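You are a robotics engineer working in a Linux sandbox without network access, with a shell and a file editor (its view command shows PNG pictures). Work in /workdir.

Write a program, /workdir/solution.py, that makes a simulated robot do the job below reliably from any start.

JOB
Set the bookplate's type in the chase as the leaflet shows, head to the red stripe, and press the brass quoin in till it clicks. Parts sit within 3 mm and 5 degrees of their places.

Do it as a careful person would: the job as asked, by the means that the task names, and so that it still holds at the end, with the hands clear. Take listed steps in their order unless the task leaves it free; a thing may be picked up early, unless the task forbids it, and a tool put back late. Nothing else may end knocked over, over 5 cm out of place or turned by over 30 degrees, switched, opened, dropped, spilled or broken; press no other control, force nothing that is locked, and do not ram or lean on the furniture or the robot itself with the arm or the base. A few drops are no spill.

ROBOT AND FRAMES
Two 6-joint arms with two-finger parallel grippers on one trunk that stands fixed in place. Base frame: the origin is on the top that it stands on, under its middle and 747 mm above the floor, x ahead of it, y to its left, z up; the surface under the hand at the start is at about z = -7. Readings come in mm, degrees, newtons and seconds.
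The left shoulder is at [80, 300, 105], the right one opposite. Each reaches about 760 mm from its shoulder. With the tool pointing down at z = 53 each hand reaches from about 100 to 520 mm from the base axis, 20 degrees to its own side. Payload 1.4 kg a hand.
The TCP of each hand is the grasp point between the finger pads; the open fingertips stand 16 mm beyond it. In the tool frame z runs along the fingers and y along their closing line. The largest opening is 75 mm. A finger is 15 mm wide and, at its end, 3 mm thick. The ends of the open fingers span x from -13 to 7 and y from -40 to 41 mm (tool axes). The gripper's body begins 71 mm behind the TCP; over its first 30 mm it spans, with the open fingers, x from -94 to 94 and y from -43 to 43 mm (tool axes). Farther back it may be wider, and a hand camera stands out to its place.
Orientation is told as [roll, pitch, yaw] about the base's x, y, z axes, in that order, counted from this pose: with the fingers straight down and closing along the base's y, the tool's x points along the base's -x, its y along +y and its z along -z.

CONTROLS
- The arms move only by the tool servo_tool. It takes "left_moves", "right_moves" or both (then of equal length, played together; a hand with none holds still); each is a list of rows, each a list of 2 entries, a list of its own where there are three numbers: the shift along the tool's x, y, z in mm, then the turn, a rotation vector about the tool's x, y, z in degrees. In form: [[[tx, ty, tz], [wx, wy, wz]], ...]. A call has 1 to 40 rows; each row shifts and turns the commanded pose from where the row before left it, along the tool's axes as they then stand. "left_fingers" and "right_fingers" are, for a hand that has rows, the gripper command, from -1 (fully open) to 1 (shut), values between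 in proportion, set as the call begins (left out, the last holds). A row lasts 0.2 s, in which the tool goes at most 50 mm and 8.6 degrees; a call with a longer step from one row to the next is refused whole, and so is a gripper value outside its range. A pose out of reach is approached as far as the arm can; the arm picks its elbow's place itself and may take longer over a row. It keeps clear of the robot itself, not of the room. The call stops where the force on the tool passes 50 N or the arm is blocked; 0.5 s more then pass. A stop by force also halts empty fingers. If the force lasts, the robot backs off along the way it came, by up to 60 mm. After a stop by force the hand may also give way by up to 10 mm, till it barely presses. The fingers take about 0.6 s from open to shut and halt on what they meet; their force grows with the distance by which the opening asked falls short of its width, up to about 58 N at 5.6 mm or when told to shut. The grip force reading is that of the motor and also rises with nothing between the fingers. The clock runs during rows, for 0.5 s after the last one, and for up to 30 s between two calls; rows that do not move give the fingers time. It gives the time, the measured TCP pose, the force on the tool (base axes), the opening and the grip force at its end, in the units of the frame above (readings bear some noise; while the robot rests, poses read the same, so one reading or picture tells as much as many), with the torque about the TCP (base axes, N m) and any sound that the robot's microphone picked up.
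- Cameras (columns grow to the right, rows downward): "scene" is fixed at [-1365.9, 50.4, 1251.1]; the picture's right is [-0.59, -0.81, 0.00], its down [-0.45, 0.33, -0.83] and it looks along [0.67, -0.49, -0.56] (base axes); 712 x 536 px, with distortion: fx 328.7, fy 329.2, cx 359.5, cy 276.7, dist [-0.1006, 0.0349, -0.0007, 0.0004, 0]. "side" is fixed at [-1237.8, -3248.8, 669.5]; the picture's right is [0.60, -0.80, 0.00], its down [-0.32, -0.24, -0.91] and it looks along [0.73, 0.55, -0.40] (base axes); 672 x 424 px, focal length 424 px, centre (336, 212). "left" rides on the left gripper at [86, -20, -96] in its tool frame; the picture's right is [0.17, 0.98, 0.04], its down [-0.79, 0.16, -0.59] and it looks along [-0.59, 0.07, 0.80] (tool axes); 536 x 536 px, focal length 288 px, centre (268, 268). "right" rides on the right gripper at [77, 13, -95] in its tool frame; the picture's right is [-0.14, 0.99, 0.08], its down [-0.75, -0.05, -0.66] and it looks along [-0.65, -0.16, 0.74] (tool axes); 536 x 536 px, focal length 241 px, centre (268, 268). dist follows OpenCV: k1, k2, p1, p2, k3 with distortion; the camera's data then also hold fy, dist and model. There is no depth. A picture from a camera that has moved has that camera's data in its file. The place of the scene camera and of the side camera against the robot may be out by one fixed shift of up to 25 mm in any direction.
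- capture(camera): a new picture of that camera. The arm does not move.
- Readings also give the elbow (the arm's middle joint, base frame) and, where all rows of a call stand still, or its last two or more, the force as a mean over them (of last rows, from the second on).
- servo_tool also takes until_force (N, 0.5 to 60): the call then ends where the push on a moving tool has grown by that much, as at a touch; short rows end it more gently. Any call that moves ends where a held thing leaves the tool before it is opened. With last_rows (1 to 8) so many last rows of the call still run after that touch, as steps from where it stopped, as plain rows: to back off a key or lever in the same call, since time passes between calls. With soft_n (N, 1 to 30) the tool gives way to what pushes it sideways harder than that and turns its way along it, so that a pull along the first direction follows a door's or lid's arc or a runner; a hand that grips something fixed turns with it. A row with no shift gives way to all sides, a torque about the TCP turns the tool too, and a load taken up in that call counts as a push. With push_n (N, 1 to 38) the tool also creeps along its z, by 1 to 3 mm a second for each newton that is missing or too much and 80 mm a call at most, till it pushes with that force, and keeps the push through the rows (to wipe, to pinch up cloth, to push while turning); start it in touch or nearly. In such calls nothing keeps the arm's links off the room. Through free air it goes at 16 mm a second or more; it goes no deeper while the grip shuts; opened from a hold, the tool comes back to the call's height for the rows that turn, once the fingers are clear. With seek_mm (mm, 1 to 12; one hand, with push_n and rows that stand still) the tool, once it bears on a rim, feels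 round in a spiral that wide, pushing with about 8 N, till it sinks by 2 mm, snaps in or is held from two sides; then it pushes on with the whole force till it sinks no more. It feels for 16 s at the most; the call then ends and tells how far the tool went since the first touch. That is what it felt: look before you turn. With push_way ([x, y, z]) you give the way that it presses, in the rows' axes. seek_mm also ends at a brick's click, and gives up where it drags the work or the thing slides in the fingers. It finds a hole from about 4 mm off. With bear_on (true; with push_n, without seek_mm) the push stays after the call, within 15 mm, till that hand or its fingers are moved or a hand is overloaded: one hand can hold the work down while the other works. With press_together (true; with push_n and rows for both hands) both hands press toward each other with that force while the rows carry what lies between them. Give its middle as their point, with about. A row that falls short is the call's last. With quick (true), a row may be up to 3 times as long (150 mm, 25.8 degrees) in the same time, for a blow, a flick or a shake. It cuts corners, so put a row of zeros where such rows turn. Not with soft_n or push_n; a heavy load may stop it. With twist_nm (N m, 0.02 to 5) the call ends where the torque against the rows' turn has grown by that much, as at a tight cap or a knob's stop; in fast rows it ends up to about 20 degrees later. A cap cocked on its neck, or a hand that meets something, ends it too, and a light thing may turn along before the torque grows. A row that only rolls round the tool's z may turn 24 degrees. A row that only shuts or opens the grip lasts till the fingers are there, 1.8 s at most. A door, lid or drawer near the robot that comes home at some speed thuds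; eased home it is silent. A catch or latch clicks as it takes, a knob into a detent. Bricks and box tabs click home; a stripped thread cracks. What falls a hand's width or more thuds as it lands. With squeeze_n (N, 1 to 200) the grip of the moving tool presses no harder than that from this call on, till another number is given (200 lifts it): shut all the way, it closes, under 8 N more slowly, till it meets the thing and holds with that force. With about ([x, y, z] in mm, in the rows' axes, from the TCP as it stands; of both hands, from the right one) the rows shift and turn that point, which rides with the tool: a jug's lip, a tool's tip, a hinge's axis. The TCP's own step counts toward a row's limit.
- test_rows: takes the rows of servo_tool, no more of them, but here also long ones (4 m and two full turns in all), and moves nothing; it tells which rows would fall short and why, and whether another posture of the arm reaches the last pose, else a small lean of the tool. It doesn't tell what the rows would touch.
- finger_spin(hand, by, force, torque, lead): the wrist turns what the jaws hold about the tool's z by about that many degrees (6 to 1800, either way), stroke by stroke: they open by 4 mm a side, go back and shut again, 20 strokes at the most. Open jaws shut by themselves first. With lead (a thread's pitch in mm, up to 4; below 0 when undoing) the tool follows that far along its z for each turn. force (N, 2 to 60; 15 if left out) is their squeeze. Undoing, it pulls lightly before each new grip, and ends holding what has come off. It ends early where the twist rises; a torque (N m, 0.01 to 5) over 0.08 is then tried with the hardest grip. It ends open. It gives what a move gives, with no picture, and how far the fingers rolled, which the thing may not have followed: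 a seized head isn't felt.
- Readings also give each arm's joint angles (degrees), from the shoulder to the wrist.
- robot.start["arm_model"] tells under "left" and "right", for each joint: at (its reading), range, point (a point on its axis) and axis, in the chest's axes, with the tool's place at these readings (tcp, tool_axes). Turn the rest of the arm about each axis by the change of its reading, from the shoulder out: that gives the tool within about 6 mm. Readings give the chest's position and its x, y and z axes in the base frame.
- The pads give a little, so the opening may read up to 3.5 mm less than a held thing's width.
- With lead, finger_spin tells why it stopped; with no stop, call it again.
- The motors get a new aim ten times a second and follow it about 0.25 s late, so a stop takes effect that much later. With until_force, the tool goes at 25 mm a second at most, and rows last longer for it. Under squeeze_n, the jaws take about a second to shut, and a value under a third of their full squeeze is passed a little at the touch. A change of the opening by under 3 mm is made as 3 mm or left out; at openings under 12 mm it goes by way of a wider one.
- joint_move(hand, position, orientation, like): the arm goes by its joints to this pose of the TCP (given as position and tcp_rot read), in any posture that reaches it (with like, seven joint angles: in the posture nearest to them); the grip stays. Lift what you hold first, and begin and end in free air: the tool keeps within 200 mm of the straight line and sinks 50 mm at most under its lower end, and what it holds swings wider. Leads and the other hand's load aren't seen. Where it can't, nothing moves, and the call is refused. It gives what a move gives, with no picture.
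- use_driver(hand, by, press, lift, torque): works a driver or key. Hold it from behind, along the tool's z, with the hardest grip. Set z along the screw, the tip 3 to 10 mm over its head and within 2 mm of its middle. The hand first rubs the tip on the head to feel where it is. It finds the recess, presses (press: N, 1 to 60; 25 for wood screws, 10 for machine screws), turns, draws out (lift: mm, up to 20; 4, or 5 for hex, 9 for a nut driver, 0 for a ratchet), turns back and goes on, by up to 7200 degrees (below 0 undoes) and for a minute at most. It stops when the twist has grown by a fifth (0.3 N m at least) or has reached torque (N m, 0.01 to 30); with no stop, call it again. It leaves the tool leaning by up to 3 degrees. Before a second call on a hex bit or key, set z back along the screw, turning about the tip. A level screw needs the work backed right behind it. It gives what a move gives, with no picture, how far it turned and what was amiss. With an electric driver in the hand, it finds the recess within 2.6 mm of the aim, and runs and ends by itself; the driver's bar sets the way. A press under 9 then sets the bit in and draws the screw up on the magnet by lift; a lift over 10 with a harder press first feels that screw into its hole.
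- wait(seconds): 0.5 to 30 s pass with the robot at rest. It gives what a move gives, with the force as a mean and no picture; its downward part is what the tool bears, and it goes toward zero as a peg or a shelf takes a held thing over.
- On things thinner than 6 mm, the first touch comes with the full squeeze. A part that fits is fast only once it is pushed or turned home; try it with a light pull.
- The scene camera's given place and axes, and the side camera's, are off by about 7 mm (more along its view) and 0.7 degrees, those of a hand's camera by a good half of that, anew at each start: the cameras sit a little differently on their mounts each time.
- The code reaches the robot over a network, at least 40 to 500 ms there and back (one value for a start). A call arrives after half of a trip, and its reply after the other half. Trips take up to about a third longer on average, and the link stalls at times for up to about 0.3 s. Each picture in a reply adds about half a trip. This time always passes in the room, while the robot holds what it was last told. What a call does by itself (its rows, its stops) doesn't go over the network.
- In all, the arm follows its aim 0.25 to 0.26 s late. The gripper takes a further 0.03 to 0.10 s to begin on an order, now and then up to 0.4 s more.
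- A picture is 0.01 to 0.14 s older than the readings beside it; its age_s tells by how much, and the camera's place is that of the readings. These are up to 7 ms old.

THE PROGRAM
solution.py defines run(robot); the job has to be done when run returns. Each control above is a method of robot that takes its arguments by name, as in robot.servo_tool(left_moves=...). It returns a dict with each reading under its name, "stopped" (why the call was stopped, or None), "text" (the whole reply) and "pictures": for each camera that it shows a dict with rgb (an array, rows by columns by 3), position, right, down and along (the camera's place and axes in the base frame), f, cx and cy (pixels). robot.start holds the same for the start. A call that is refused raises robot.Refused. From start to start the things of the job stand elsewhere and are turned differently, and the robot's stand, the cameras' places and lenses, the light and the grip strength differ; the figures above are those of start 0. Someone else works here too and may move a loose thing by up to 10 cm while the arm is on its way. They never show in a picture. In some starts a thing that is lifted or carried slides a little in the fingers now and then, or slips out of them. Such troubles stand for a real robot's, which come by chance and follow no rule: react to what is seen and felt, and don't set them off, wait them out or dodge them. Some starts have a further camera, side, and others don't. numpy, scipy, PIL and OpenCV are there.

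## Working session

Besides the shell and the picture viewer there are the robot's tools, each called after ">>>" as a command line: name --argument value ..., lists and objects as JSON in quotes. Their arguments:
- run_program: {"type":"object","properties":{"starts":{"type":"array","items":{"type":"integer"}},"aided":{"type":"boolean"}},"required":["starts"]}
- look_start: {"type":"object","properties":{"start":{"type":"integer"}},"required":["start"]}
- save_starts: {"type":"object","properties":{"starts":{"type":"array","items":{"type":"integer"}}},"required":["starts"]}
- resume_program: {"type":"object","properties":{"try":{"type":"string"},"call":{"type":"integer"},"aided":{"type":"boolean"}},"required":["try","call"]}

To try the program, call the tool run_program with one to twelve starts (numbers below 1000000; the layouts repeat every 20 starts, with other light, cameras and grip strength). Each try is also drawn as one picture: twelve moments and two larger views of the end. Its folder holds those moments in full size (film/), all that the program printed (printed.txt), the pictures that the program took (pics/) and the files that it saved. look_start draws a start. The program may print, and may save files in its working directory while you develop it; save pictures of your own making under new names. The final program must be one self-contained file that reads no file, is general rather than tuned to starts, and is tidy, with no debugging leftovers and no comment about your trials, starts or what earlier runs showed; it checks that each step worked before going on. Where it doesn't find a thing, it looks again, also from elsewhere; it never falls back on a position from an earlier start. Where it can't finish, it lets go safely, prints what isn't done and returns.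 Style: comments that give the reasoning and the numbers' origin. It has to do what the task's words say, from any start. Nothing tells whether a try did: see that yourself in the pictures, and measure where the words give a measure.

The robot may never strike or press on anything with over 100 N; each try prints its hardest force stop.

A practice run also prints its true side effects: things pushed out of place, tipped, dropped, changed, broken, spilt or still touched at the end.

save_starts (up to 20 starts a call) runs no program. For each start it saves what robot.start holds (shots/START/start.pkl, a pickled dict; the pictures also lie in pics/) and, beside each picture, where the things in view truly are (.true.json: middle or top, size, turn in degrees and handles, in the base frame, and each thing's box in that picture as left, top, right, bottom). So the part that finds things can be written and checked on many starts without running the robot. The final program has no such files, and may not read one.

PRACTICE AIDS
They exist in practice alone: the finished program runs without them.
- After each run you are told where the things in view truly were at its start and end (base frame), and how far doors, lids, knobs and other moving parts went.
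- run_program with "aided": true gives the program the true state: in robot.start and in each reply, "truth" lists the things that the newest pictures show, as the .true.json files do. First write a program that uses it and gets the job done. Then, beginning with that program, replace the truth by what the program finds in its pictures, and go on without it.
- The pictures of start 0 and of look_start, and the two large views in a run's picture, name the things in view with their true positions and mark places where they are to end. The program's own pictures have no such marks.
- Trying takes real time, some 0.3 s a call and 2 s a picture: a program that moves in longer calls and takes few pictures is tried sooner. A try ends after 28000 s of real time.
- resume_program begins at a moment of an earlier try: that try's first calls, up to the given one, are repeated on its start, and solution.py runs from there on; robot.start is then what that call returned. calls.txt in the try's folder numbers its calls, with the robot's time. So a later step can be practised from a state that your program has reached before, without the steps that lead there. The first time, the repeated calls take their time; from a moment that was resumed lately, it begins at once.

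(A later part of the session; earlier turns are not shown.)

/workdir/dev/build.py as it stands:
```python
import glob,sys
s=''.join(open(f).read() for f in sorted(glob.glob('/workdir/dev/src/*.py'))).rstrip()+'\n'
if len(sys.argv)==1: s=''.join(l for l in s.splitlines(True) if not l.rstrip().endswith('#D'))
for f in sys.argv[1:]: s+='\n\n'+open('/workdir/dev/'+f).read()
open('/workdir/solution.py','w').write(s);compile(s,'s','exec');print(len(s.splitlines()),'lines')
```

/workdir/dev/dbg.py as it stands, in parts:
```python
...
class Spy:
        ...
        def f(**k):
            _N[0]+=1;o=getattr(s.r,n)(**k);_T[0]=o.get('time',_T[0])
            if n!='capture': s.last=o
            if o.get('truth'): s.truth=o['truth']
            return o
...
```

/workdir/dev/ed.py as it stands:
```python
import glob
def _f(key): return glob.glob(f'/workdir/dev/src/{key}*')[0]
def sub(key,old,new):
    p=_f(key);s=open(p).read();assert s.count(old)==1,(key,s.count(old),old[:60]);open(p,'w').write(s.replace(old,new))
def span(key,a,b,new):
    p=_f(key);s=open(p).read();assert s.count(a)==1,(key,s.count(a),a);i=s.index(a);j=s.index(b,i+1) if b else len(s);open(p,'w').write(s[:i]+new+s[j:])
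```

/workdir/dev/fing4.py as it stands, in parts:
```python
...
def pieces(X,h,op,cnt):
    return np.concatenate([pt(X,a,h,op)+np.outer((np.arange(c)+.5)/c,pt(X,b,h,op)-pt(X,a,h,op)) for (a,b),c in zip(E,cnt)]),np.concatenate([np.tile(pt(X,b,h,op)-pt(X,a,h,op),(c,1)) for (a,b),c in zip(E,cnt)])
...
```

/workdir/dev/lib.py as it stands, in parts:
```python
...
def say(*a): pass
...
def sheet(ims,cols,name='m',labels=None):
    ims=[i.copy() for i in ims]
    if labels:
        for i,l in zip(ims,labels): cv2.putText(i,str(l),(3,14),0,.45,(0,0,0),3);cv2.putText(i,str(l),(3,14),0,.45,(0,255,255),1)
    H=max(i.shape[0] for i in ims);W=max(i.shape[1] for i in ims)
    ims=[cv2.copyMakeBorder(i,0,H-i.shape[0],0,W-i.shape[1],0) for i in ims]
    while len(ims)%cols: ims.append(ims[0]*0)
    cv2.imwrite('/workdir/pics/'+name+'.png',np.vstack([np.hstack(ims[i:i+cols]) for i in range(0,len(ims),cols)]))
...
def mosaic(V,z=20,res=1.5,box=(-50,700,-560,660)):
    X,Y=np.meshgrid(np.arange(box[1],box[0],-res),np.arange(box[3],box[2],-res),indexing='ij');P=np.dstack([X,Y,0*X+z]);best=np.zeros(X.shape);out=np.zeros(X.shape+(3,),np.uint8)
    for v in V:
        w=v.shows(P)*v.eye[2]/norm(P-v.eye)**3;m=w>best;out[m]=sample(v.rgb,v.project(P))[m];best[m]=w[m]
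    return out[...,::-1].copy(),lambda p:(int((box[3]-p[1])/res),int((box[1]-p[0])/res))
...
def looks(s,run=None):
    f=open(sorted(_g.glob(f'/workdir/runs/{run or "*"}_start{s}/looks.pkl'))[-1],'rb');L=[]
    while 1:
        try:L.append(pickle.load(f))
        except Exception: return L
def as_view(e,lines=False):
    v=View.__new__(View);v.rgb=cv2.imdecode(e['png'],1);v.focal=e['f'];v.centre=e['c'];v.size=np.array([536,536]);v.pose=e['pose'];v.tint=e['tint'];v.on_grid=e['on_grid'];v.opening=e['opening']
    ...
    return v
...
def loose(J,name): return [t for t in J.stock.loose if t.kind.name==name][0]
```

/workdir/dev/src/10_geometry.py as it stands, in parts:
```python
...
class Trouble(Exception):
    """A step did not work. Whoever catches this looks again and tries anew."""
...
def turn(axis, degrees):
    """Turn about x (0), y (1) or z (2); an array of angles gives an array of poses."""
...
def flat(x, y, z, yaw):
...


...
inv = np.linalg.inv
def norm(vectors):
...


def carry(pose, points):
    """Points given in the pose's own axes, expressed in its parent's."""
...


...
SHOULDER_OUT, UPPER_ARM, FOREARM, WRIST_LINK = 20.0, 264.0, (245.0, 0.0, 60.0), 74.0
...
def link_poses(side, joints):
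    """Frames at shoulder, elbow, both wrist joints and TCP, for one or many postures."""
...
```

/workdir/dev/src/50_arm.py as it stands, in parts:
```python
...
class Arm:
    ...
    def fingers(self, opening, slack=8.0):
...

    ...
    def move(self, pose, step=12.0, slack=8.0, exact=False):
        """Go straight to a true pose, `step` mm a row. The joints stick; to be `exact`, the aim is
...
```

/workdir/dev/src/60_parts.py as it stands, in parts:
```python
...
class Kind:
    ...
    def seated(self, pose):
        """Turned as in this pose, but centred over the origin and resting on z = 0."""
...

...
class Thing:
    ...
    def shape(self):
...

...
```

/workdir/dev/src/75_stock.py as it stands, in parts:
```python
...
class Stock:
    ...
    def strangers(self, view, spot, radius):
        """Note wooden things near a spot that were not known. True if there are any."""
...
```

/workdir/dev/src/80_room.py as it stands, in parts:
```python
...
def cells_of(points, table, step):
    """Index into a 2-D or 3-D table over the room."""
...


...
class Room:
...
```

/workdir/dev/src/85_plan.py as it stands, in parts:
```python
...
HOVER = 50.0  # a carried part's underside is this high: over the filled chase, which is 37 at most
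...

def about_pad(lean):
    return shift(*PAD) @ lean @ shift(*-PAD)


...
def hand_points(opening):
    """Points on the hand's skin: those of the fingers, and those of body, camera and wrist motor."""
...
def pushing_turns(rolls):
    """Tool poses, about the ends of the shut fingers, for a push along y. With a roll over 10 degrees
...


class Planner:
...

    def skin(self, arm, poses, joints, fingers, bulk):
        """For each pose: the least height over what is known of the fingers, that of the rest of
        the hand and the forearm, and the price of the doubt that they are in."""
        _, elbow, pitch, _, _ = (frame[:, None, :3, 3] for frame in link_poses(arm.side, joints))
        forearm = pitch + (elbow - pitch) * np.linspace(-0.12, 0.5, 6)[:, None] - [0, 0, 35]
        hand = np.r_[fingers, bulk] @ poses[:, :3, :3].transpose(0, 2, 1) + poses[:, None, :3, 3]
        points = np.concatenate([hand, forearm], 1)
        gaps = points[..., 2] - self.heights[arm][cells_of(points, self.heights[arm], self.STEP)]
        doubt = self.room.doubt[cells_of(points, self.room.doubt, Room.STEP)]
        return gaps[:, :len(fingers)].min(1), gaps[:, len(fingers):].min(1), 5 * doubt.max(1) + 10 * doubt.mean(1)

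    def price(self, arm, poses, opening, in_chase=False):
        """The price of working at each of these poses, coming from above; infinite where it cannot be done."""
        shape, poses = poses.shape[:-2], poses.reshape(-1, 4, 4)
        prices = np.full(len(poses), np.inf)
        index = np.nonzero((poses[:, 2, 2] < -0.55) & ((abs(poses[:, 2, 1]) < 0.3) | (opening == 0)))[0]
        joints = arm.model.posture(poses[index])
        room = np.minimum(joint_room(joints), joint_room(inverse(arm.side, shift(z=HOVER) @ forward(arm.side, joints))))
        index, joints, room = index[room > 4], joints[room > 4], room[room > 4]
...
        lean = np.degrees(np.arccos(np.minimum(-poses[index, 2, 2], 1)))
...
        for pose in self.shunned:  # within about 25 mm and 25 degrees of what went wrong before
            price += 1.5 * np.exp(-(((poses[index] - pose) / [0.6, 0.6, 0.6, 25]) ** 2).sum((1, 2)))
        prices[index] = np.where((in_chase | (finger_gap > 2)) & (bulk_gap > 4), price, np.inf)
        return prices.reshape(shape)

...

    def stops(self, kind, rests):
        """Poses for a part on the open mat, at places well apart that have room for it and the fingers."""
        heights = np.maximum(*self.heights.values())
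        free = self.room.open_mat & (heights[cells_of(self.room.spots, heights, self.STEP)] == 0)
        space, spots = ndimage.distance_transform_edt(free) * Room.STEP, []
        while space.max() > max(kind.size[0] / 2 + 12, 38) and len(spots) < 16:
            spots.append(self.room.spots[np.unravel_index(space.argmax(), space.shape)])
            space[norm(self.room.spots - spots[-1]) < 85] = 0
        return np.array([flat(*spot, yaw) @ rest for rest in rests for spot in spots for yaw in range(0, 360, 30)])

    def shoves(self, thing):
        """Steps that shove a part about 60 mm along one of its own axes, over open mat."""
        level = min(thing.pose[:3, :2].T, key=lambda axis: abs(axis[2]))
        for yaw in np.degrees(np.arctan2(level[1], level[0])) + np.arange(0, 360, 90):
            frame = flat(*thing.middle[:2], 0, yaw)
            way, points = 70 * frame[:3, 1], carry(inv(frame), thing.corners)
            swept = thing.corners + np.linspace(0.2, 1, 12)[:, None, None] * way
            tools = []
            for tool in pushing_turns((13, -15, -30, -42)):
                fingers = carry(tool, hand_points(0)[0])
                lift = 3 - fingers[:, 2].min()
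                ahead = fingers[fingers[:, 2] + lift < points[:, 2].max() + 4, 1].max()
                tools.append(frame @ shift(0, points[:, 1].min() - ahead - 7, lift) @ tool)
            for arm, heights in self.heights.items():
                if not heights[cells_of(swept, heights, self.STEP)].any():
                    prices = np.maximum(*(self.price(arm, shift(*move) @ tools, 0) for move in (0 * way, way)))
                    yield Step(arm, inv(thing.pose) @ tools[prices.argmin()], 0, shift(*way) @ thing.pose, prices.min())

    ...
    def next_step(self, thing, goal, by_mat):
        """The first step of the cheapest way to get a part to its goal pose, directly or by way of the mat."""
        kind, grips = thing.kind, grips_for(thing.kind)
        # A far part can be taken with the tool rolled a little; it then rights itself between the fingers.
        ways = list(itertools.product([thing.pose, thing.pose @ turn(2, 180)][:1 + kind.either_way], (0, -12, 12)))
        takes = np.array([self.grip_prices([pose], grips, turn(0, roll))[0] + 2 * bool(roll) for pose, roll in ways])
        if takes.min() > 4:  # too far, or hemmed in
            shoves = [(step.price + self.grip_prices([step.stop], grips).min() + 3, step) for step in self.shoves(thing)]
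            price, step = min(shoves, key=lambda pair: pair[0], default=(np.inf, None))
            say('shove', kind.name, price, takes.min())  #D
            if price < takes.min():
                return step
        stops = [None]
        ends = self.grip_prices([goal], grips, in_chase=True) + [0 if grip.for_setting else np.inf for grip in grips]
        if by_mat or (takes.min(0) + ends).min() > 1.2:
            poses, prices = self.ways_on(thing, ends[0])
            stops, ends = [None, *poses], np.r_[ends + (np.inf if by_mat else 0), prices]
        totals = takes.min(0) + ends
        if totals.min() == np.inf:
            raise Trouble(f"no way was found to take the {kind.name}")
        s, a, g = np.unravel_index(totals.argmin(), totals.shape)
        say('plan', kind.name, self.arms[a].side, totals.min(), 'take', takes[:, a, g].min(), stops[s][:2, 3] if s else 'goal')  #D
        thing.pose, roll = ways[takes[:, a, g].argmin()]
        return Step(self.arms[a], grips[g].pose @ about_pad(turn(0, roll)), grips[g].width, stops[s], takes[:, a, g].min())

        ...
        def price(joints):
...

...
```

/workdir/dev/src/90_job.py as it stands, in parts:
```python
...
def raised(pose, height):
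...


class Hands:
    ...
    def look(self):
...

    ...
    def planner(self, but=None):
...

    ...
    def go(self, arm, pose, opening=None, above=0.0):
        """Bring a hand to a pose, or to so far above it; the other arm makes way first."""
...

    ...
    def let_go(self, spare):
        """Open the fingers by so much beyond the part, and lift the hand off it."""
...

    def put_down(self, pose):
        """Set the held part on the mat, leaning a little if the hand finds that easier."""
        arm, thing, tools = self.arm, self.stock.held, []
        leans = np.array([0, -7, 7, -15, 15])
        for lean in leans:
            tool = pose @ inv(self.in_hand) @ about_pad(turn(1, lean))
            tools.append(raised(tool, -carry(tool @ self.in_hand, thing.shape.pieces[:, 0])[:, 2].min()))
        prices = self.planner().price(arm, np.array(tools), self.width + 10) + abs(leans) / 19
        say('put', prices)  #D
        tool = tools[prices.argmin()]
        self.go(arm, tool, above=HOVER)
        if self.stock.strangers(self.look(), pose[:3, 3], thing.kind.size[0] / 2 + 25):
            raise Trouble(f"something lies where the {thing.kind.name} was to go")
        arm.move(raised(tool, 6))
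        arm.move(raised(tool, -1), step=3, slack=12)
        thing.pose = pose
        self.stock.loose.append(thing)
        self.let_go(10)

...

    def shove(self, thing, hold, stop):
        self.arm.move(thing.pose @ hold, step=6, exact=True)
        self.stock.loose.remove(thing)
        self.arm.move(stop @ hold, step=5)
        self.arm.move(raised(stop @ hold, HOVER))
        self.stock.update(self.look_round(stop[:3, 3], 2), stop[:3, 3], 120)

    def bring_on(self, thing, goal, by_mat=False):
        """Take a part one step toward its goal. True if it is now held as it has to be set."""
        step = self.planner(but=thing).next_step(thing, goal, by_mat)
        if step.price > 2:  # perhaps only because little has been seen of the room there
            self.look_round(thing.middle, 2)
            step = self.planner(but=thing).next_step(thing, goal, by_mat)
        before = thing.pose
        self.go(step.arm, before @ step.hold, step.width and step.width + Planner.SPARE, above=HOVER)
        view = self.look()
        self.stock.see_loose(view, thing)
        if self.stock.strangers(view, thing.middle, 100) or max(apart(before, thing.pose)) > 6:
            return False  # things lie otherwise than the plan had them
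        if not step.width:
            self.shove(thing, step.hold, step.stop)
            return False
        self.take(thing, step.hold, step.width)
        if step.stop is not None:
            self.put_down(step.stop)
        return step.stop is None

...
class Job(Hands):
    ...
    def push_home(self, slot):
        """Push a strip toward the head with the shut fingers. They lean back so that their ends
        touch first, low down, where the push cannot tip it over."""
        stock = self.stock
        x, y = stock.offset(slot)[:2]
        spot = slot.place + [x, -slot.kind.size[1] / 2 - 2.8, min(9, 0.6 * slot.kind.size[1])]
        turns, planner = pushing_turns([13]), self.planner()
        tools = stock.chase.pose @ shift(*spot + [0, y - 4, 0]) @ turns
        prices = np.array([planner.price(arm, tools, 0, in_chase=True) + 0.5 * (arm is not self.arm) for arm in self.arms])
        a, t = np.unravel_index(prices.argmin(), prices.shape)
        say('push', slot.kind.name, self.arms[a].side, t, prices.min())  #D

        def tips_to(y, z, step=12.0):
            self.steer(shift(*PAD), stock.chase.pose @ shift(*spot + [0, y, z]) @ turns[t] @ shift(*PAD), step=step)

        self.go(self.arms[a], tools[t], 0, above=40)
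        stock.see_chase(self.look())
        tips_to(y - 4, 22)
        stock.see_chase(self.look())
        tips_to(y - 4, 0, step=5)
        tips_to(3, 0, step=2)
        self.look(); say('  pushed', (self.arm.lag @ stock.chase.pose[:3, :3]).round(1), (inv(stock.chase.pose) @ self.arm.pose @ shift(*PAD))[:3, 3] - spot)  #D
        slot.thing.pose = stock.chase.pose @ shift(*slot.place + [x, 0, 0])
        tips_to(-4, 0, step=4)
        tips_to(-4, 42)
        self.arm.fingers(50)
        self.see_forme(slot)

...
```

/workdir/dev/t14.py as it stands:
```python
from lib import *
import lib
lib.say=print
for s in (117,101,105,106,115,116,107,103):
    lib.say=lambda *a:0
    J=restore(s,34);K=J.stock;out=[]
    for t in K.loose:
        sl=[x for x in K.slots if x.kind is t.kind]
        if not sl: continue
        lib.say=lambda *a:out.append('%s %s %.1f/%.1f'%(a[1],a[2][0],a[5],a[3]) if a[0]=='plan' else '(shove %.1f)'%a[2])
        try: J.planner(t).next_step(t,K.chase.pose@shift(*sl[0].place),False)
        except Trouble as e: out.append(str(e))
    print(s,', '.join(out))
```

```bash
cd /workdir/dev && python3 - <<'E'
from ed import *
span('85','    def skin(self','    def price(','''    def skin(self, arm, poses, joints, fingers, bulk):
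        """For each pose: the fingers' least gap to what is known, that of the rest of the hand and
        the forearm, and the price of the doubt that they are in."""
        shoulder, elbow, pitch, _, _ = (frame[:, None, :3, 3] for frame in link_poses(arm.side, joints))
        forearm = pitch + (elbow - pitch) * np.linspace(-0.12, 0.5, 6)[:, None] - [0, 0, 35]
        hand = np.r_[fingers, bulk] @ poses[:, :3, :3].transpose(0, 2, 1) + poses[:, None, :3, 3]
        points = np.concatenate([hand, forearm], 1)
        gaps = points[..., 2] - self.heights[arm][cells_of(points, self.heights[arm], self.STEP)]
        # The robot keeps the hand about 70 mm from the axis of its own upper arm.
        along = np.clip(((hand - shoulder) * (elbow - shoulder)).sum(2, keepdims=True) / UPPER_ARM**2, 0, 1)
        own_gap = norm(hand - shoulder - along * (elbow - shoulder)).min(1) - 70
        doubt = self.room.doubt[cells_of(points, self.room.doubt, Room.STEP)]
        return (gaps[:, :len(fingers)].min(1), np.minimum(gaps[:, len(fingers):].min(1), own_gap),
                5 * doubt.max(1) + 10 * doubt.mean(1))

''')
span('85','    def stops(self','    def shoves(','''    def stops(self, kind, rests):
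        """Poses for a part on the open mat, at places well apart that have room for it and the fingers."""
        heights = np.maximum(*self.heights.values())
        free = self.room.open_mat & (heights[cells_of(self.room.spots, heights, self.STEP)] == 0)
        space = ndimage.distance_transform_edt(free) * Room.STEP
        left, spots = space.copy(), []
        while left.max() > 35 and len(spots) < 18:
            spots.append(self.room.spots[np.unravel_index(left.argmax(), left.shape)])
            left[norm(self.room.spots - spots[-1]) < 80] = 0
        poses = [flat(*spot, yaw) @ rest for rest in rests for spot in spots for yaw in range(0, 360, 30)]
        poses = [pose for pose in poses if space[cells_of(carry(pose, kind.body.pieces[:, 0]), space, Room.STEP)].min() > 18]
        if not poses:
            raise Trouble(f"the mat has no room for the {kind.name}")
        return np.array(poses)

''')
sub('85','''def about_pad(''','''def cheapest(prices, what):
    """The index of the lowest price."""
    if prices.min() == np.inf:
        raise Trouble(f"no way was found to {what}")
    return np.unravel_index(prices.argmin(), prices.shape)


def about_pad(''')
sub('85','''        if totals.min() == np.inf:
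            raise Trouble(f"no way was found to take the {kind.name}")
        s, a, g = np.unravel_index(totals.argmin(), totals.shape)
''','''        s, a, g = cheapest(totals, f"take the {kind.name}")
''')
span('90','    def put_down(self','    def shove(','''    def put_down(self, poses, extra=0.0):
        """Set the held part on the mat, at the cheapest of these poses (each at an `extra` price),
        and leaning a little if the hand finds that easier."""
        arm, thing, leans = self.arm, self.stock.held, np.array([0, -7, 7, -15, 15])
        tools = np.array(poses) @ inv(self.in_hand) @ about_pad(turn(1, leans))[:, None]
        tools[..., 2, 3] = -(tools[..., 2, :3] @ carry(self.in_hand, thing.shape.pieces[:, 0]).T).min(-1)
        prices = self.planner().price(arm, raised(tools, 3), self.width + 10) + abs(leans[:, None]) / 19 + extra
        best = cheapest(prices, f"put the {thing.kind.name} down")
        say('put', prices[best], best)  #D
        pose, tool = poses[best[1]], tools[best]
        self.go(arm, tool, above=HOVER)
        if self.stock.strangers(self.look(), pose[:3, 3], thing.kind.size[0] / 2 + 25):
            raise Trouble(f"something lies where the {thing.kind.name} was to go")
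        arm.move(raised(tool, 6))
        arm.move(raised(tool, -1), step=3, slack=12)
        thing.pose = pose
        self.stock.loose.append(thing)
        self.let_go(10)

    def put_aside(self):
        """Lay the held part on a free spot nearby, the same way up as it was."""
        kind = self.stock.held.kind
        stops = self.planner().stops(kind, [kind.seated(self.taken_from)])
        self.put_down(stops, norm(stops[:, :3, 3] - self.arm.pose[:3, 3]) / 300)

''')
sub('90','self.put_down(step.stop)','self.put_down([step.stop])')
sub('90','pushing_turns([13]), self','pushing_turns([13, 7, 0]), self')
sub('90','''        a, t = np.unravel_index(prices.argmin(), prices.shape)
        say('push',''','''        a, t = cheapest(prices - 15 * turns[:, 1, 2], f"push the {slot.kind.name} home")
        say('push',''')
E
sed -i 's/(117,101,105,106,115,116,107,103)/(115,116,107,103)/' t14.py; python3 t14.py; python3 build.py dbg.py; python3 lint.py | grep -E 'undefined|args' | grep -v 'eye\|norm\|shape\|line'; python3 -c "
from lib import *
print(pushing_turns([13,0])[[0,10],1,2])"
```

```text
115 I r 2.1/2.4, star r 0.1/0.5, star l 0.1/0.3, B r 1.2/2.2, E l 0.1/0.6, R l 0.2/0.4, X r 2.5/5.4, S l 0.3/2.1, L l 0.2/0.8, (shove 6.7), I r 4.3/4.9, reglet r 3.7/4.3, bar r 0.2/0.8, quoin r 0.6/4.6
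116 B l 1.9/2.1, star l 0.6/1.9, L l 0.6/0.9, I l 0.1/0.3, E l 0.8/2.5, (shove inf), no way was found to take the X, R l 2.1/2.3, I l 0.2/0.5, S l 0.5/1.0, star l 0.8/2.0, reglet r 2.6/3.0, bar r 0.4/0.7, quoin r 0.9/3.7
107 R r 0.4/2.0, L l 0.5/2.1, star r 0.7/0.9, S l 0.5/1.1, star r 0.7/0.9, X l 0.4/1.3, I r 2.8/3.0, I r 1.4/1.6, B r 0.2/0.9, E r 0.3/0.4, reglet r 2.8/2.9, bar r 0.1/0.3, quoin r 0.4/5.8
103 S l 0.1/0.2, R r 0.0/1.3, B r 0.3/0.6, star l 0.0/0.1, I r 0.1/0.2, E l 0.3/0.4, star l 1.0/1.3, I r 1.5/1.6, L l 0.4/1.7, X r 0.3/1.8, reglet r 1.1/1.5, bar r 0.6/0.7, quoin l 0.5/3.1
2273 lines
[0.22 0.  ]
```

```bash
cd /workdir/dev && python3 - <<'E'
from lib import *
def own(side,q,op):
    sh,el,_,_,T=link_poses(side,np.array(q));h=carry(T,np.concatenate(hand_points(op)));s=sh[:3,3];e=el[:3,3];al=np.clip((h-s)@(e-s)/264**2,0,1)[:,None];d=norm(h-s-al*(e-s));return round(d.min()),np.concatenate(hand_points(op))[d.argmin()].round().tolist()
for s in (116,115,106,101):
    r=sorted((own(e['side'],e['joints'],e['opening']),e['n'],e['joints'].round().tolist()) for e in looks(s));print(s,r[:2])
print(own('left',[52.13,-4.61,146.27,59.04,33.76,-56.08],50),own('left',[52.91,-7.81,143.33,65.26,32.61,-57.28],50),own('left',[104.46,-32.8,133.52,67.92,2.61,3.53],75))
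ims=[]
for s in (115,116,107):
    L=looks(s);im,f=mosaic([as_view(e) for e in L[:18]],15,2.8,(-60,720,-580,660))
    for p in L[0]['lumps']: cv2.circle(im,f(p),10,(255,0,255),1)
    ims.append(im)
sheet(ims,3)
E
```

```text
116 [((51, [106.0, 0.0, -84.0]), 122, [-83.0, 7.0, 125.0, 71.0, 2.0, -2.0]), ((52, [106.0, 0.0, -84.0]), 120, [-83.0, 5.0, 121.0, 77.0, 2.0, -2.0])]
115 [((47, [106.0, 0.0, -84.0]), 188, [-18.0, -3.0, 133.0, 56.0, -2.0, 0.0]), ((49, [106.0, 0.0, -84.0]), 182, [-19.0, -6.0, 129.0, 62.0, -2.0, -0.0])]
106 [((61, [106.0, 0.0, -84.0]), 34, [-19.0, -25.0, 112.0, 85.0, -0.0, -0.0]), ((61, [106.0, 0.0, -84.0]), 34, [-0.0, -25.0, 112.0, 85.0, 0.0, -0.0])]
101 [((35, [106.0, 0.0, -84.0]), 332, [-31.0, 12.0, 124.0, 80.0, -2.0, -0.0]), ((35, [106.0, 0.0, -84.0]), 334, [-31.0, 15.0, 127.0, 75.0, -2.0, -0.0])]
(89, [-25.0, -46.0, -100.0]) (86, [-25.0, -50.0, -54.0]) (23, [106.0, 0.0, -84.0])
```

View /workdir/pics/m.png

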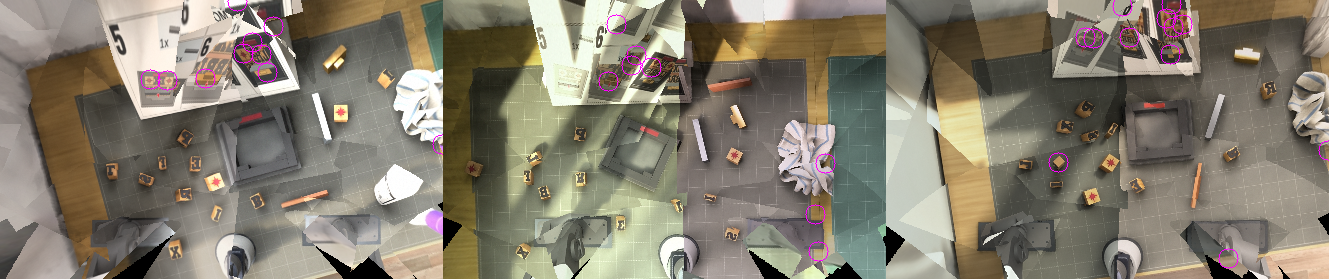

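```bash
cd /workdir && ls dev dev/src && wc -l dev/src/* && cat dev/src/85_plan.py
```

```text
dev:
base0.py
build.py
cal0.py
chase0.py
chases.pkl
close0.py
close4.pkl
close9.pkl
dbg.py
ed.py
exp1.py
exp2.py
exp3.py
f.py
fing0.py
fing1.py
fing2.py
fing3.py
fing4.py
glyphs.pkl
grid0.py
grid1.py
lay.py
lib.py
lint.py
mont.py
mos0.py
mounts.pkl
o.sh
out.txt
parts0.py
parts1.py
src
surv.pkl
surv.py
t1.py
t10.py
t11.py
t12.py
t13.py
t14.py
t15.py
t16.py
t17.py
t2.py
t3.py
t4.py
t5.py
t6.py
t7.py
t8.py
t9.py
t_kin.py
v.py
w.py
worlds.pkl

dev/src:
10_geometry.py
20_view.py
30_edges.py
40_hand.py
50_arm.py
60_parts.py
70_find.py
75_stock.py
80_room.py
85_plan.py
90_job.py
   156 dev/src/10_geometry.py
   199 dev/src/20_view.py
   168 dev/src/30_edges.py
   145 dev/src/40_hand.py
   197 dev/src/50_arm.py
   178 dev/src/60_parts.py
   179 dev/src/70_find.py
   181 dev/src/75_stock.py
   154 dev/src/80_room.py
   263 dev/src/85_plan.py
   426 dev/src/90_job.py
  2246 total
# ======================================================================================
# Choosing grips and ways
# ======================================================================================

HOVER = 50.0  # a carried part's underside is this high: over the filled chase, which is 37 at most
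PAD = np.array([0.0, 0.0, TIP])  # midway between the fingers' ends


# One hand takes a part and brings it to a stop on the mat, or to the chase (stop: None). `hold` is the tool's
# pose in the part's axes, `price` that of getting there. With a width of 0 the shut fingers shove the part.
Step = collections.namedtuple("Step", "arm hold width stop price")


def cheapest(prices, what):
    """The index of the lowest price."""
    if prices.min() == np.inf:
        raise Trouble(f"no way was found to {what}")
    return np.unravel_index(prices.argmin(), prices.shape)


def about_pad(lean):
    return shift(*PAD) @ lean @ shift(*-PAD)


def far_edge(z):
    """Tool x of the fingers' sloping edge, as found by touch. Their other edge is straight, at 7.5."""
    return -6.5 - 0.63 * (TIP - z)


def hand_points(opening):
    """Points on the hand's skin: those of the fingers, and those of body, camera and wrist motor."""
    slices = ((16, 2.8), (10, 3.8), (3, 5), (-5, 6.4), (-15, 8.7), (-32, 16))
    finger = [(x, y, z) for z, back in slices for x in np.linspace(far_edge(z), 7.5, 4) for y in (0, back)]
    hip = list(itertools.product((-58, -25, 8), [25], [-54]))
    bulk = [*on_finger(hip, 1, opening), *on_finger(hip, -1, opening), (-80, 0, -62),
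            *itertools.product((-94, -60, -25, 9), (-46, 0, 46), (-70, -100)),
            *itertools.product((50, 78, 106), (-40, 0, 40), (-84, -125)),
            *itertools.product((-76, -12), (-28, 28), (-140, -190))]
    return np.r_[on_finger(finger, 1, opening), on_finger(finger, -1, opening)], np.array(bulk, float)


class Grip:
    """A way to hold a part: the tool's pose in the part's axes, and the width between the fingers."""

    def __init__(self, point, beyond, axis, flip, tilt, width, for_setting=False):
        across = [turn(2, 90), turn(2, 0), turn(0, 90)][axis]
        self.pose = shift(*point) @ across @ TOOL_DOWN @ turn(2, flip) @ turn(1, tilt) @ shift(*[0, 0, beyond] - PAD)
        self.width, self.for_setting = width, for_setting


@functools.cache
def grips_for(kind):
    """In the chase a part is held by its head and foot faces, high up, where the fingers need
    least room beside it. Only to be shifted or turned on the mat, it is held round its middle."""
    low, high = kind.handle
    depth = {"reglet": 9.0, "bar": 7.5, "L": 8.0, "quoin": high[2] - low[2] - 2}.get(kind.name, 11.0)
    outline = [(x, 0, z) for z in np.arange(-10, TIP + 1) for x in (far_edge(z), 0, 7.5)]
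    grips = []
    for flip, tilt in itertools.product((0, 180), (-8, 0, 8) if kind.name == "quoin" else range(-24, 25, 8)):
        corner = 0 if kind.ink else 7.5 * abs(np.sin(np.radians(tilt)))
        grip = Grip([0, 0, high[2] - depth + corner], 0, 1, flip, tilt, high[1] - low[1], for_setting=True)
        if kind.ink:  # lines are set from left to right, so the fingers must not stand out to the left
            points = carry(grip.pose, outline)
            grip.pose = shift(max(0, low[0] + 1 - points[points[:, 2] < high[2] + 1, 0].min())) @ grip.pose
        grips.append(grip)
    for axis, flip, tilt in itertools.product(range(3), (0, 180), np.arange(-180, 180, 7.5)):
        low, high = kind.bounds if axis == 2 else kind.handle
        by_tab = kind.name == "quoin" and axis < 2
        beyond = 2 if by_tab else 4 * abs(np.cos(np.radians(2 * tilt)))  # aslant, a finger's corner reaches deeper
        grip, off_body = Grip((low + high) / 2, beyond, axis, flip, tilt, high[axis] - low[axis]), 0
        if by_tab:  # the fingers keep 2 mm from the quoin's body, and about half of the tab between them
            points = carry(grip.pose, outline)
            off_body = max(0, low[2] + 2 - points[(abs(points[:, :2]) < kind.size[:2] / 2 + 1).all(1), 2].min())
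            grip.pose = shift(z=off_body) @ grip.pose
        if grip.width < 60 and off_body < 10:
            grips.append(grip)
    return grips


def pushing_turns(rolls):
    """Tool poses, about the ends of the shut fingers, for a push along y. With a roll over 10 degrees
    the ends touch first, since a finger's back slopes by that much."""
    return np.array([turn(0, roll) @ TOOL_DOWN @ turn(2, flip) @ turn(1, tilt) @ shift(*-PAD)
                     for roll in rolls for flip in (0, 180) for tilt in (0, -10, 10, -20, 20)])


class Planner:
    """Prices hand poses among the things as they now lie. A price of 1 is about one more grip."""

    STEP = 2.0
    SPARE = 16.0  # the fingers come down this much wider than the part

    def __init__(self, arms, room, stock, shunned, but=None):
        self.arms, self.room, self.shunned = arms, room, shunned
        solids = [(thing.corners, 3) for thing in stock.lying if thing is not but]
        solids += [(carry(stock.chase.pose, corners(*box)), 3) for box in stock.chase.shape.boxes]
        solids += [([[*spot[:2], 37]], 20) for spot in stock.lumps]
        # The robot's own mast with its foot, and each arm's plate and column, as the pictures show them.
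        solids += [([[0, 0, 30]], 62), ([[0, 0, 900]], 48)]
        for arm in arms:
            foot = (foot_of(arm.side) + arm.model.values[:3]) * [1, 1, 0]
            solids += [(foot + corners(*FOOT_PLATE), 3), ([foot + [0, 0, 150]], 60)]
        self.heights, leaflet = {}, room.leaflet.height_at(level_grid(ROOM, self.STEP, 0), margin=6)
        for arm, other in zip(arms, arms[::-1]):
            parked = carry(other.model.pose(other.mirrored(PARKED)), hand_points(FULL_OPENING)[1])
            self.heights[arm] = self.height_map(leaflet, solids + [(np.r_[parked, [foot_of(other.side)]], 50)])

    def height_map(self, ground, solids):
        table = np.zeros(ground.shape, np.float32)
        for points, margin in sorted(solids, key=lambda solid: np.max(solid[0], axis=0)[2]):
            points = np.array(points, float)
            hull = cv2.convexHull(np.int32((points[:, 1::-1] - ROOM[0, ::-1]) / self.STEP * 16))
            cv2.fillConvexPoly(table, hull, points[:, 2].max(), shift=4)
            cv2.polylines(table, [hull], True, points[:, 2].max(), round(2 * margin / self.STEP) - 1, shift=4)
        return np.maximum(table, ground)

    def skin(self, arm, poses, joints, fingers, bulk):
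        """For each pose: the fingers' least gap to what is known, that of the rest of the hand and
        the forearm, and the price of the doubt that they are in."""
        shoulder, elbow, pitch, _, _ = (frame[:, None, :3, 3] for frame in link_poses(arm.side, joints))
        forearm = pitch + (elbow - pitch) * np.linspace(-0.12, 0.5, 6)[:, None] - [0, 0, 35]
        hand = np.r_[fingers, bulk] @ poses[:, :3, :3].transpose(0, 2, 1) + poses[:, None, :3, 3]
        points = np.concatenate([hand, forearm], 1)
        gaps = points[..., 2] - self.heights[arm][cells_of(points, self.heights[arm], self.STEP)]
        # The robot keeps the hand about 70 mm from the axis of its own upper arm.
        along = np.clip(((hand - shoulder) * (elbow - shoulder)).sum(2, keepdims=True) / UPPER_ARM**2, 0, 1)
        own_gap = norm(hand - shoulder - along * (elbow - shoulder)).min(1) - 70
        doubt = self.room.doubt[cells_of(points, self.room.doubt, Room.STEP)]
        return (gaps[:, :len(fingers)].min(1), np.minimum(gaps[:, len(fingers):].min(1), own_gap),
                5 * doubt.max(1) + 10 * doubt.mean(1))

    def price(self, arm, poses, opening, in_chase=False):
        """The price of working at each of these poses, coming from above; infinite where it cannot be done."""
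        shape, poses = poses.shape[:-2], poses.reshape(-1, 4, 4)
        prices = np.full(len(poses), np.inf)
        index = np.nonzero((poses[:, 2, 2] < -0.55) & ((abs(poses[:, 2, 1]) < 0.3) | (opening == 0)))[0]
        joints = arm.model.posture(poses[index])
        room = np.minimum(joint_room(joints), joint_room(inverse(arm.side, shift(z=HOVER) @ forward(arm.side, joints))))
        index, joints, room = index[room > 4], joints[room > 4], room[room > 4]
        finger_gap, bulk_gap, doubt = self.skin(arm, poses[index], joints, *hand_points(opening))
        lean = np.degrees(np.arccos(np.minimum(-poses[index, 2, 2], 1)))
        price = doubt + (lean / (30 if in_chase else 50)) ** 2 + (5 / room) ** 2 + np.exp(-np.maximum(bulk_gap, 0) / 8)
        for pose in self.shunned:  # within about 25 mm and 25 degrees of what went wrong before
            price += 1.5 * np.exp(-(((poses[index] - pose) / [0.6, 0.6, 0.6, 25]) ** 2).sum((1, 2)))
        prices[index] = np.where((in_chase | (finger_gap > 2)) & (bulk_gap > 4), price, np.inf)
        return prices.reshape(shape)

    def grip_prices(self, poses, grips, lean=np.eye(4), in_chase=False):
        """Prices by pose of the part, arm and grip. The tool is turned by `lean` about the fingers' ends."""
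        widths = np.array([grip.width for grip in grips])
        tools = np.array(poses)[:, None] @ np.array([grip.pose @ about_pad(lean) for grip in grips])
        prices = np.zeros((len(poses), len(self.arms), len(grips)))
        for (i, arm), width in itertools.product(enumerate(self.arms), set(widths)):
            prices[:, i, widths == width] = self.price(arm, tools[:, widths == width], width + self.SPARE, in_chase)
        return prices

    def stops(self, kind, rests):
        """Poses for a part on the open mat, at places well apart that have room for it and the fingers."""
        heights = np.maximum(*self.heights.values())
        free = self.room.open_mat & (heights[cells_of(self.room.spots, heights, self.STEP)] == 0)
        space = ndimage.distance_transform_edt(free) * Room.STEP
        left, spots = space.copy(), []
        while left.max() > 35 and len(spots) < 18:
            spots.append(self.room.spots[np.unravel_index(left.argmax(), left.shape)])
            left[norm(self.room.spots - spots[-1]) < 80] = 0
        poses = [flat(*spot, yaw) @ rest for rest in rests for spot in spots for yaw in range(0, 360, 30)]
        poses = [pose for pose in poses if space[cells_of(carry(pose, kind.body.pieces[:, 0]), space, Room.STEP)].min() > 18]
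        if not poses:
            raise Trouble(f"the mat has no room for the {kind.name}")
        return np.array(poses)

    def shoves(self, thing):
        """Steps that shove a part about 60 mm along one of its own axes, over open mat."""
        level = min(thing.pose[:3, :2].T, key=lambda axis: abs(axis[2]))
        for yaw in np.degrees(np.arctan2(level[1], level[0])) + np.arange(0, 360, 90):
            frame = flat(*thing.middle[:2], 0, yaw)
            way, points = 70 * frame[:3, 1], carry(inv(frame), thing.corners)
            swept = thing.corners + np.linspace(0.2, 1, 12)[:, None, None] * way
            tools = []
            for tool in pushing_turns((13, -15, -30, -42)):
                fingers = carry(tool, hand_points(0)[0])
                lift = 3 - fingers[:, 2].min()
                ahead = fingers[fingers[:, 2] + lift < points[:, 2].max() + 4, 1].max()
                tools.append(frame @ shift(0, points[:, 1].min() - ahead - 7, lift) @ tool)
            for arm, heights in self.heights.items():
                if not heights[cells_of(swept, heights, self.STEP)].any():
                    prices = np.maximum(*(self.price(arm, shift(*move) @ tools, 0) for move in (0 * way, way)))
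                    yield Step(arm, inv(thing.pose) @ tools[prices.argmin()], 0, shift(*way) @ thing.pose, prices.min())

    def ways_on(self, thing, last_prices):
        """Stops on the mat at which a part could be put down, turned or stood up, and taken anew; and by
        stop, arm and grip, the price from putting it down there to the end."""
        kind, grips, rests = thing.kind, grips_for(thing.kind), [np.eye(4)]
        if thing.pose[2, 2] < 0.9:
            rests += [turn(0, 90), turn(0, -90), turn(1, 90), turn(1, -90)][:4 if kind.ink else 1]
        stops = self.stops(kind, [kind.seated(rest) for rest in rests])
        takes = puts = self.grip_prices(stops, grips)
        if len(rests) > 1:  # let go within 15 degrees of standing, it settles by itself
            puts = np.min([puts] + [self.grip_prices(stops, grips, turn(1, lean)) + 0.5 for lean in (-15, 15)], axis=0)
        onward = last_prices
        for _ in range(3):
            prices = puts + 1 + (takes + onward).min((1, 2), keepdims=True)
            onward = np.minimum(last_prices, prices.min(0))
        return stops, prices

    def next_step(self, thing, goal, by_mat):
        """The first step of the cheapest way to get a part to its goal pose, directly or by way of the mat."""
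        kind, grips = thing.kind, grips_for(thing.kind)
        # A far part can be taken with the tool rolled a little; it then rights itself between the fingers.
        ways = list(itertools.product([thing.pose, thing.pose @ turn(2, 180)][:1 + kind.either_way], (0, -12, 12)))
        takes = np.array([self.grip_prices([pose], grips, turn(0, roll))[0] + 2 * bool(roll) for pose, roll in ways])
        if takes.min() > 4:  # too far, or hemmed in
            shoves = [(step.price + self.grip_prices([step.stop], grips).min() + 3, step) for step in self.shoves(thing)]
            price, step = min(shoves, key=lambda pair: pair[0], default=(np.inf, None))
            say('shove', kind.name, price, takes.min())  #D
            if price < takes.min():
                return step
        stops = [None]
        ends = self.grip_prices([goal], grips, in_chase=True) + [0 if grip.for_setting else np.inf for grip in grips]
        if by_mat or (takes.min(0) + ends).min() > 1.2:
            poses, prices = self.ways_on(thing, ends[0])
            stops, ends = [None, *poses], np.r_[ends + (np.inf if by_mat else 0), prices]
        totals = takes.min(0) + ends
        s, a, g = cheapest(totals, f"take the {kind.name}")
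        say('plan', kind.name, self.arms[a].side, totals.min(), 'take', takes[:, a, g].min(), stops[s][:2, 3] if s else 'goal')  #D
        thing.pose, roll = ways[takes[:, a, g].argmin()]
        return Step(self.arms[a], grips[g].pose @ about_pad(turn(0, roll)), grips[g].width, stops[s], takes[:, a, g].min())

    def route(self, arm, goal, opening, load):
        """Postures from here to a goal posture, over or round what is in the way. `load` is points on the held
        part, in the tool's axes. The moving arm sags and cuts corners, so it arches up where it can."""
        fingers, bulk = hand_points(opening)
        fingers = np.r_[fingers, load]

        def leg(a, b, arch):
            joints = np.linspace(a, b, 2 + int(max(abs(b - a) / [4, 5, 5, 8, 8, 12])))
            poses, true = forward(arm.side, joints), arm.model.pose(joints)
            lowest = (true[:, 2, :3] @ fingers.T).min(1) + true[:, 2, 3]
            even = np.linspace(lowest[0], lowest[-1], len(poses))
            ramp = 0.7 * norm(poses[:, None, :2, 3] - poses[[0, -1], :2, 3]).min(1)
            poses[:, 2, 3] += np.maximum(np.clip(arch, even, even + ramp) - lowest, 0)
            return inverse(arm.side, poses)[1:]

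        def price(joints):
            finger_gap, bulk_gap, doubt = self.skin(arm, arm.model.pose(joints), joints, fingers, bulk)
            gap = np.minimum(finger_gap, bulk_gap)
            faults = (gap < 0) | (joint_room(joints) < -1.5)
            return (0.04 + doubt + 3 * np.exp(-np.maximum(gap, 0) / 10) + 1e3 * faults).sum()

        start = inverse(arm.side, arm.aim)
        ends, ways = np.array([start, (start + goal) / 2, goal]), [[start, goal]]
        for reach, height in ((220, 100), (330, 100), (260, 170)):
            level = inverse(arm.side, shift(*foot_of(arm.side)[:2] + [reach, 0], height) @ turn(1, -10) @ TOOL_DOWN)[1:5]
            stops = [np.r_[swing, level, spin] for swing in (*ends[:, 0], ends[1, 0] / 2) for spin in ends[:, 5]]
            ways += [[start, stop, goal] for stop in stops] + [[start, stops[0], stops[8], goal]]
        best = min((np.concatenate([leg(a, b, arch) for a, b in itertools.pairwise(way)])
                    for way in ways for arch in (0, HOVER + 30)), key=price)
        if price(best) > 12: say('route', price(best), np.max(self.skin(arm, arm.model.pose(best), best, fingers, bulk)[2]))  #D
        if price(best) > 1e3:
            raise Trouble(f"no free way was found for the {arm.side} arm")
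        return best
```

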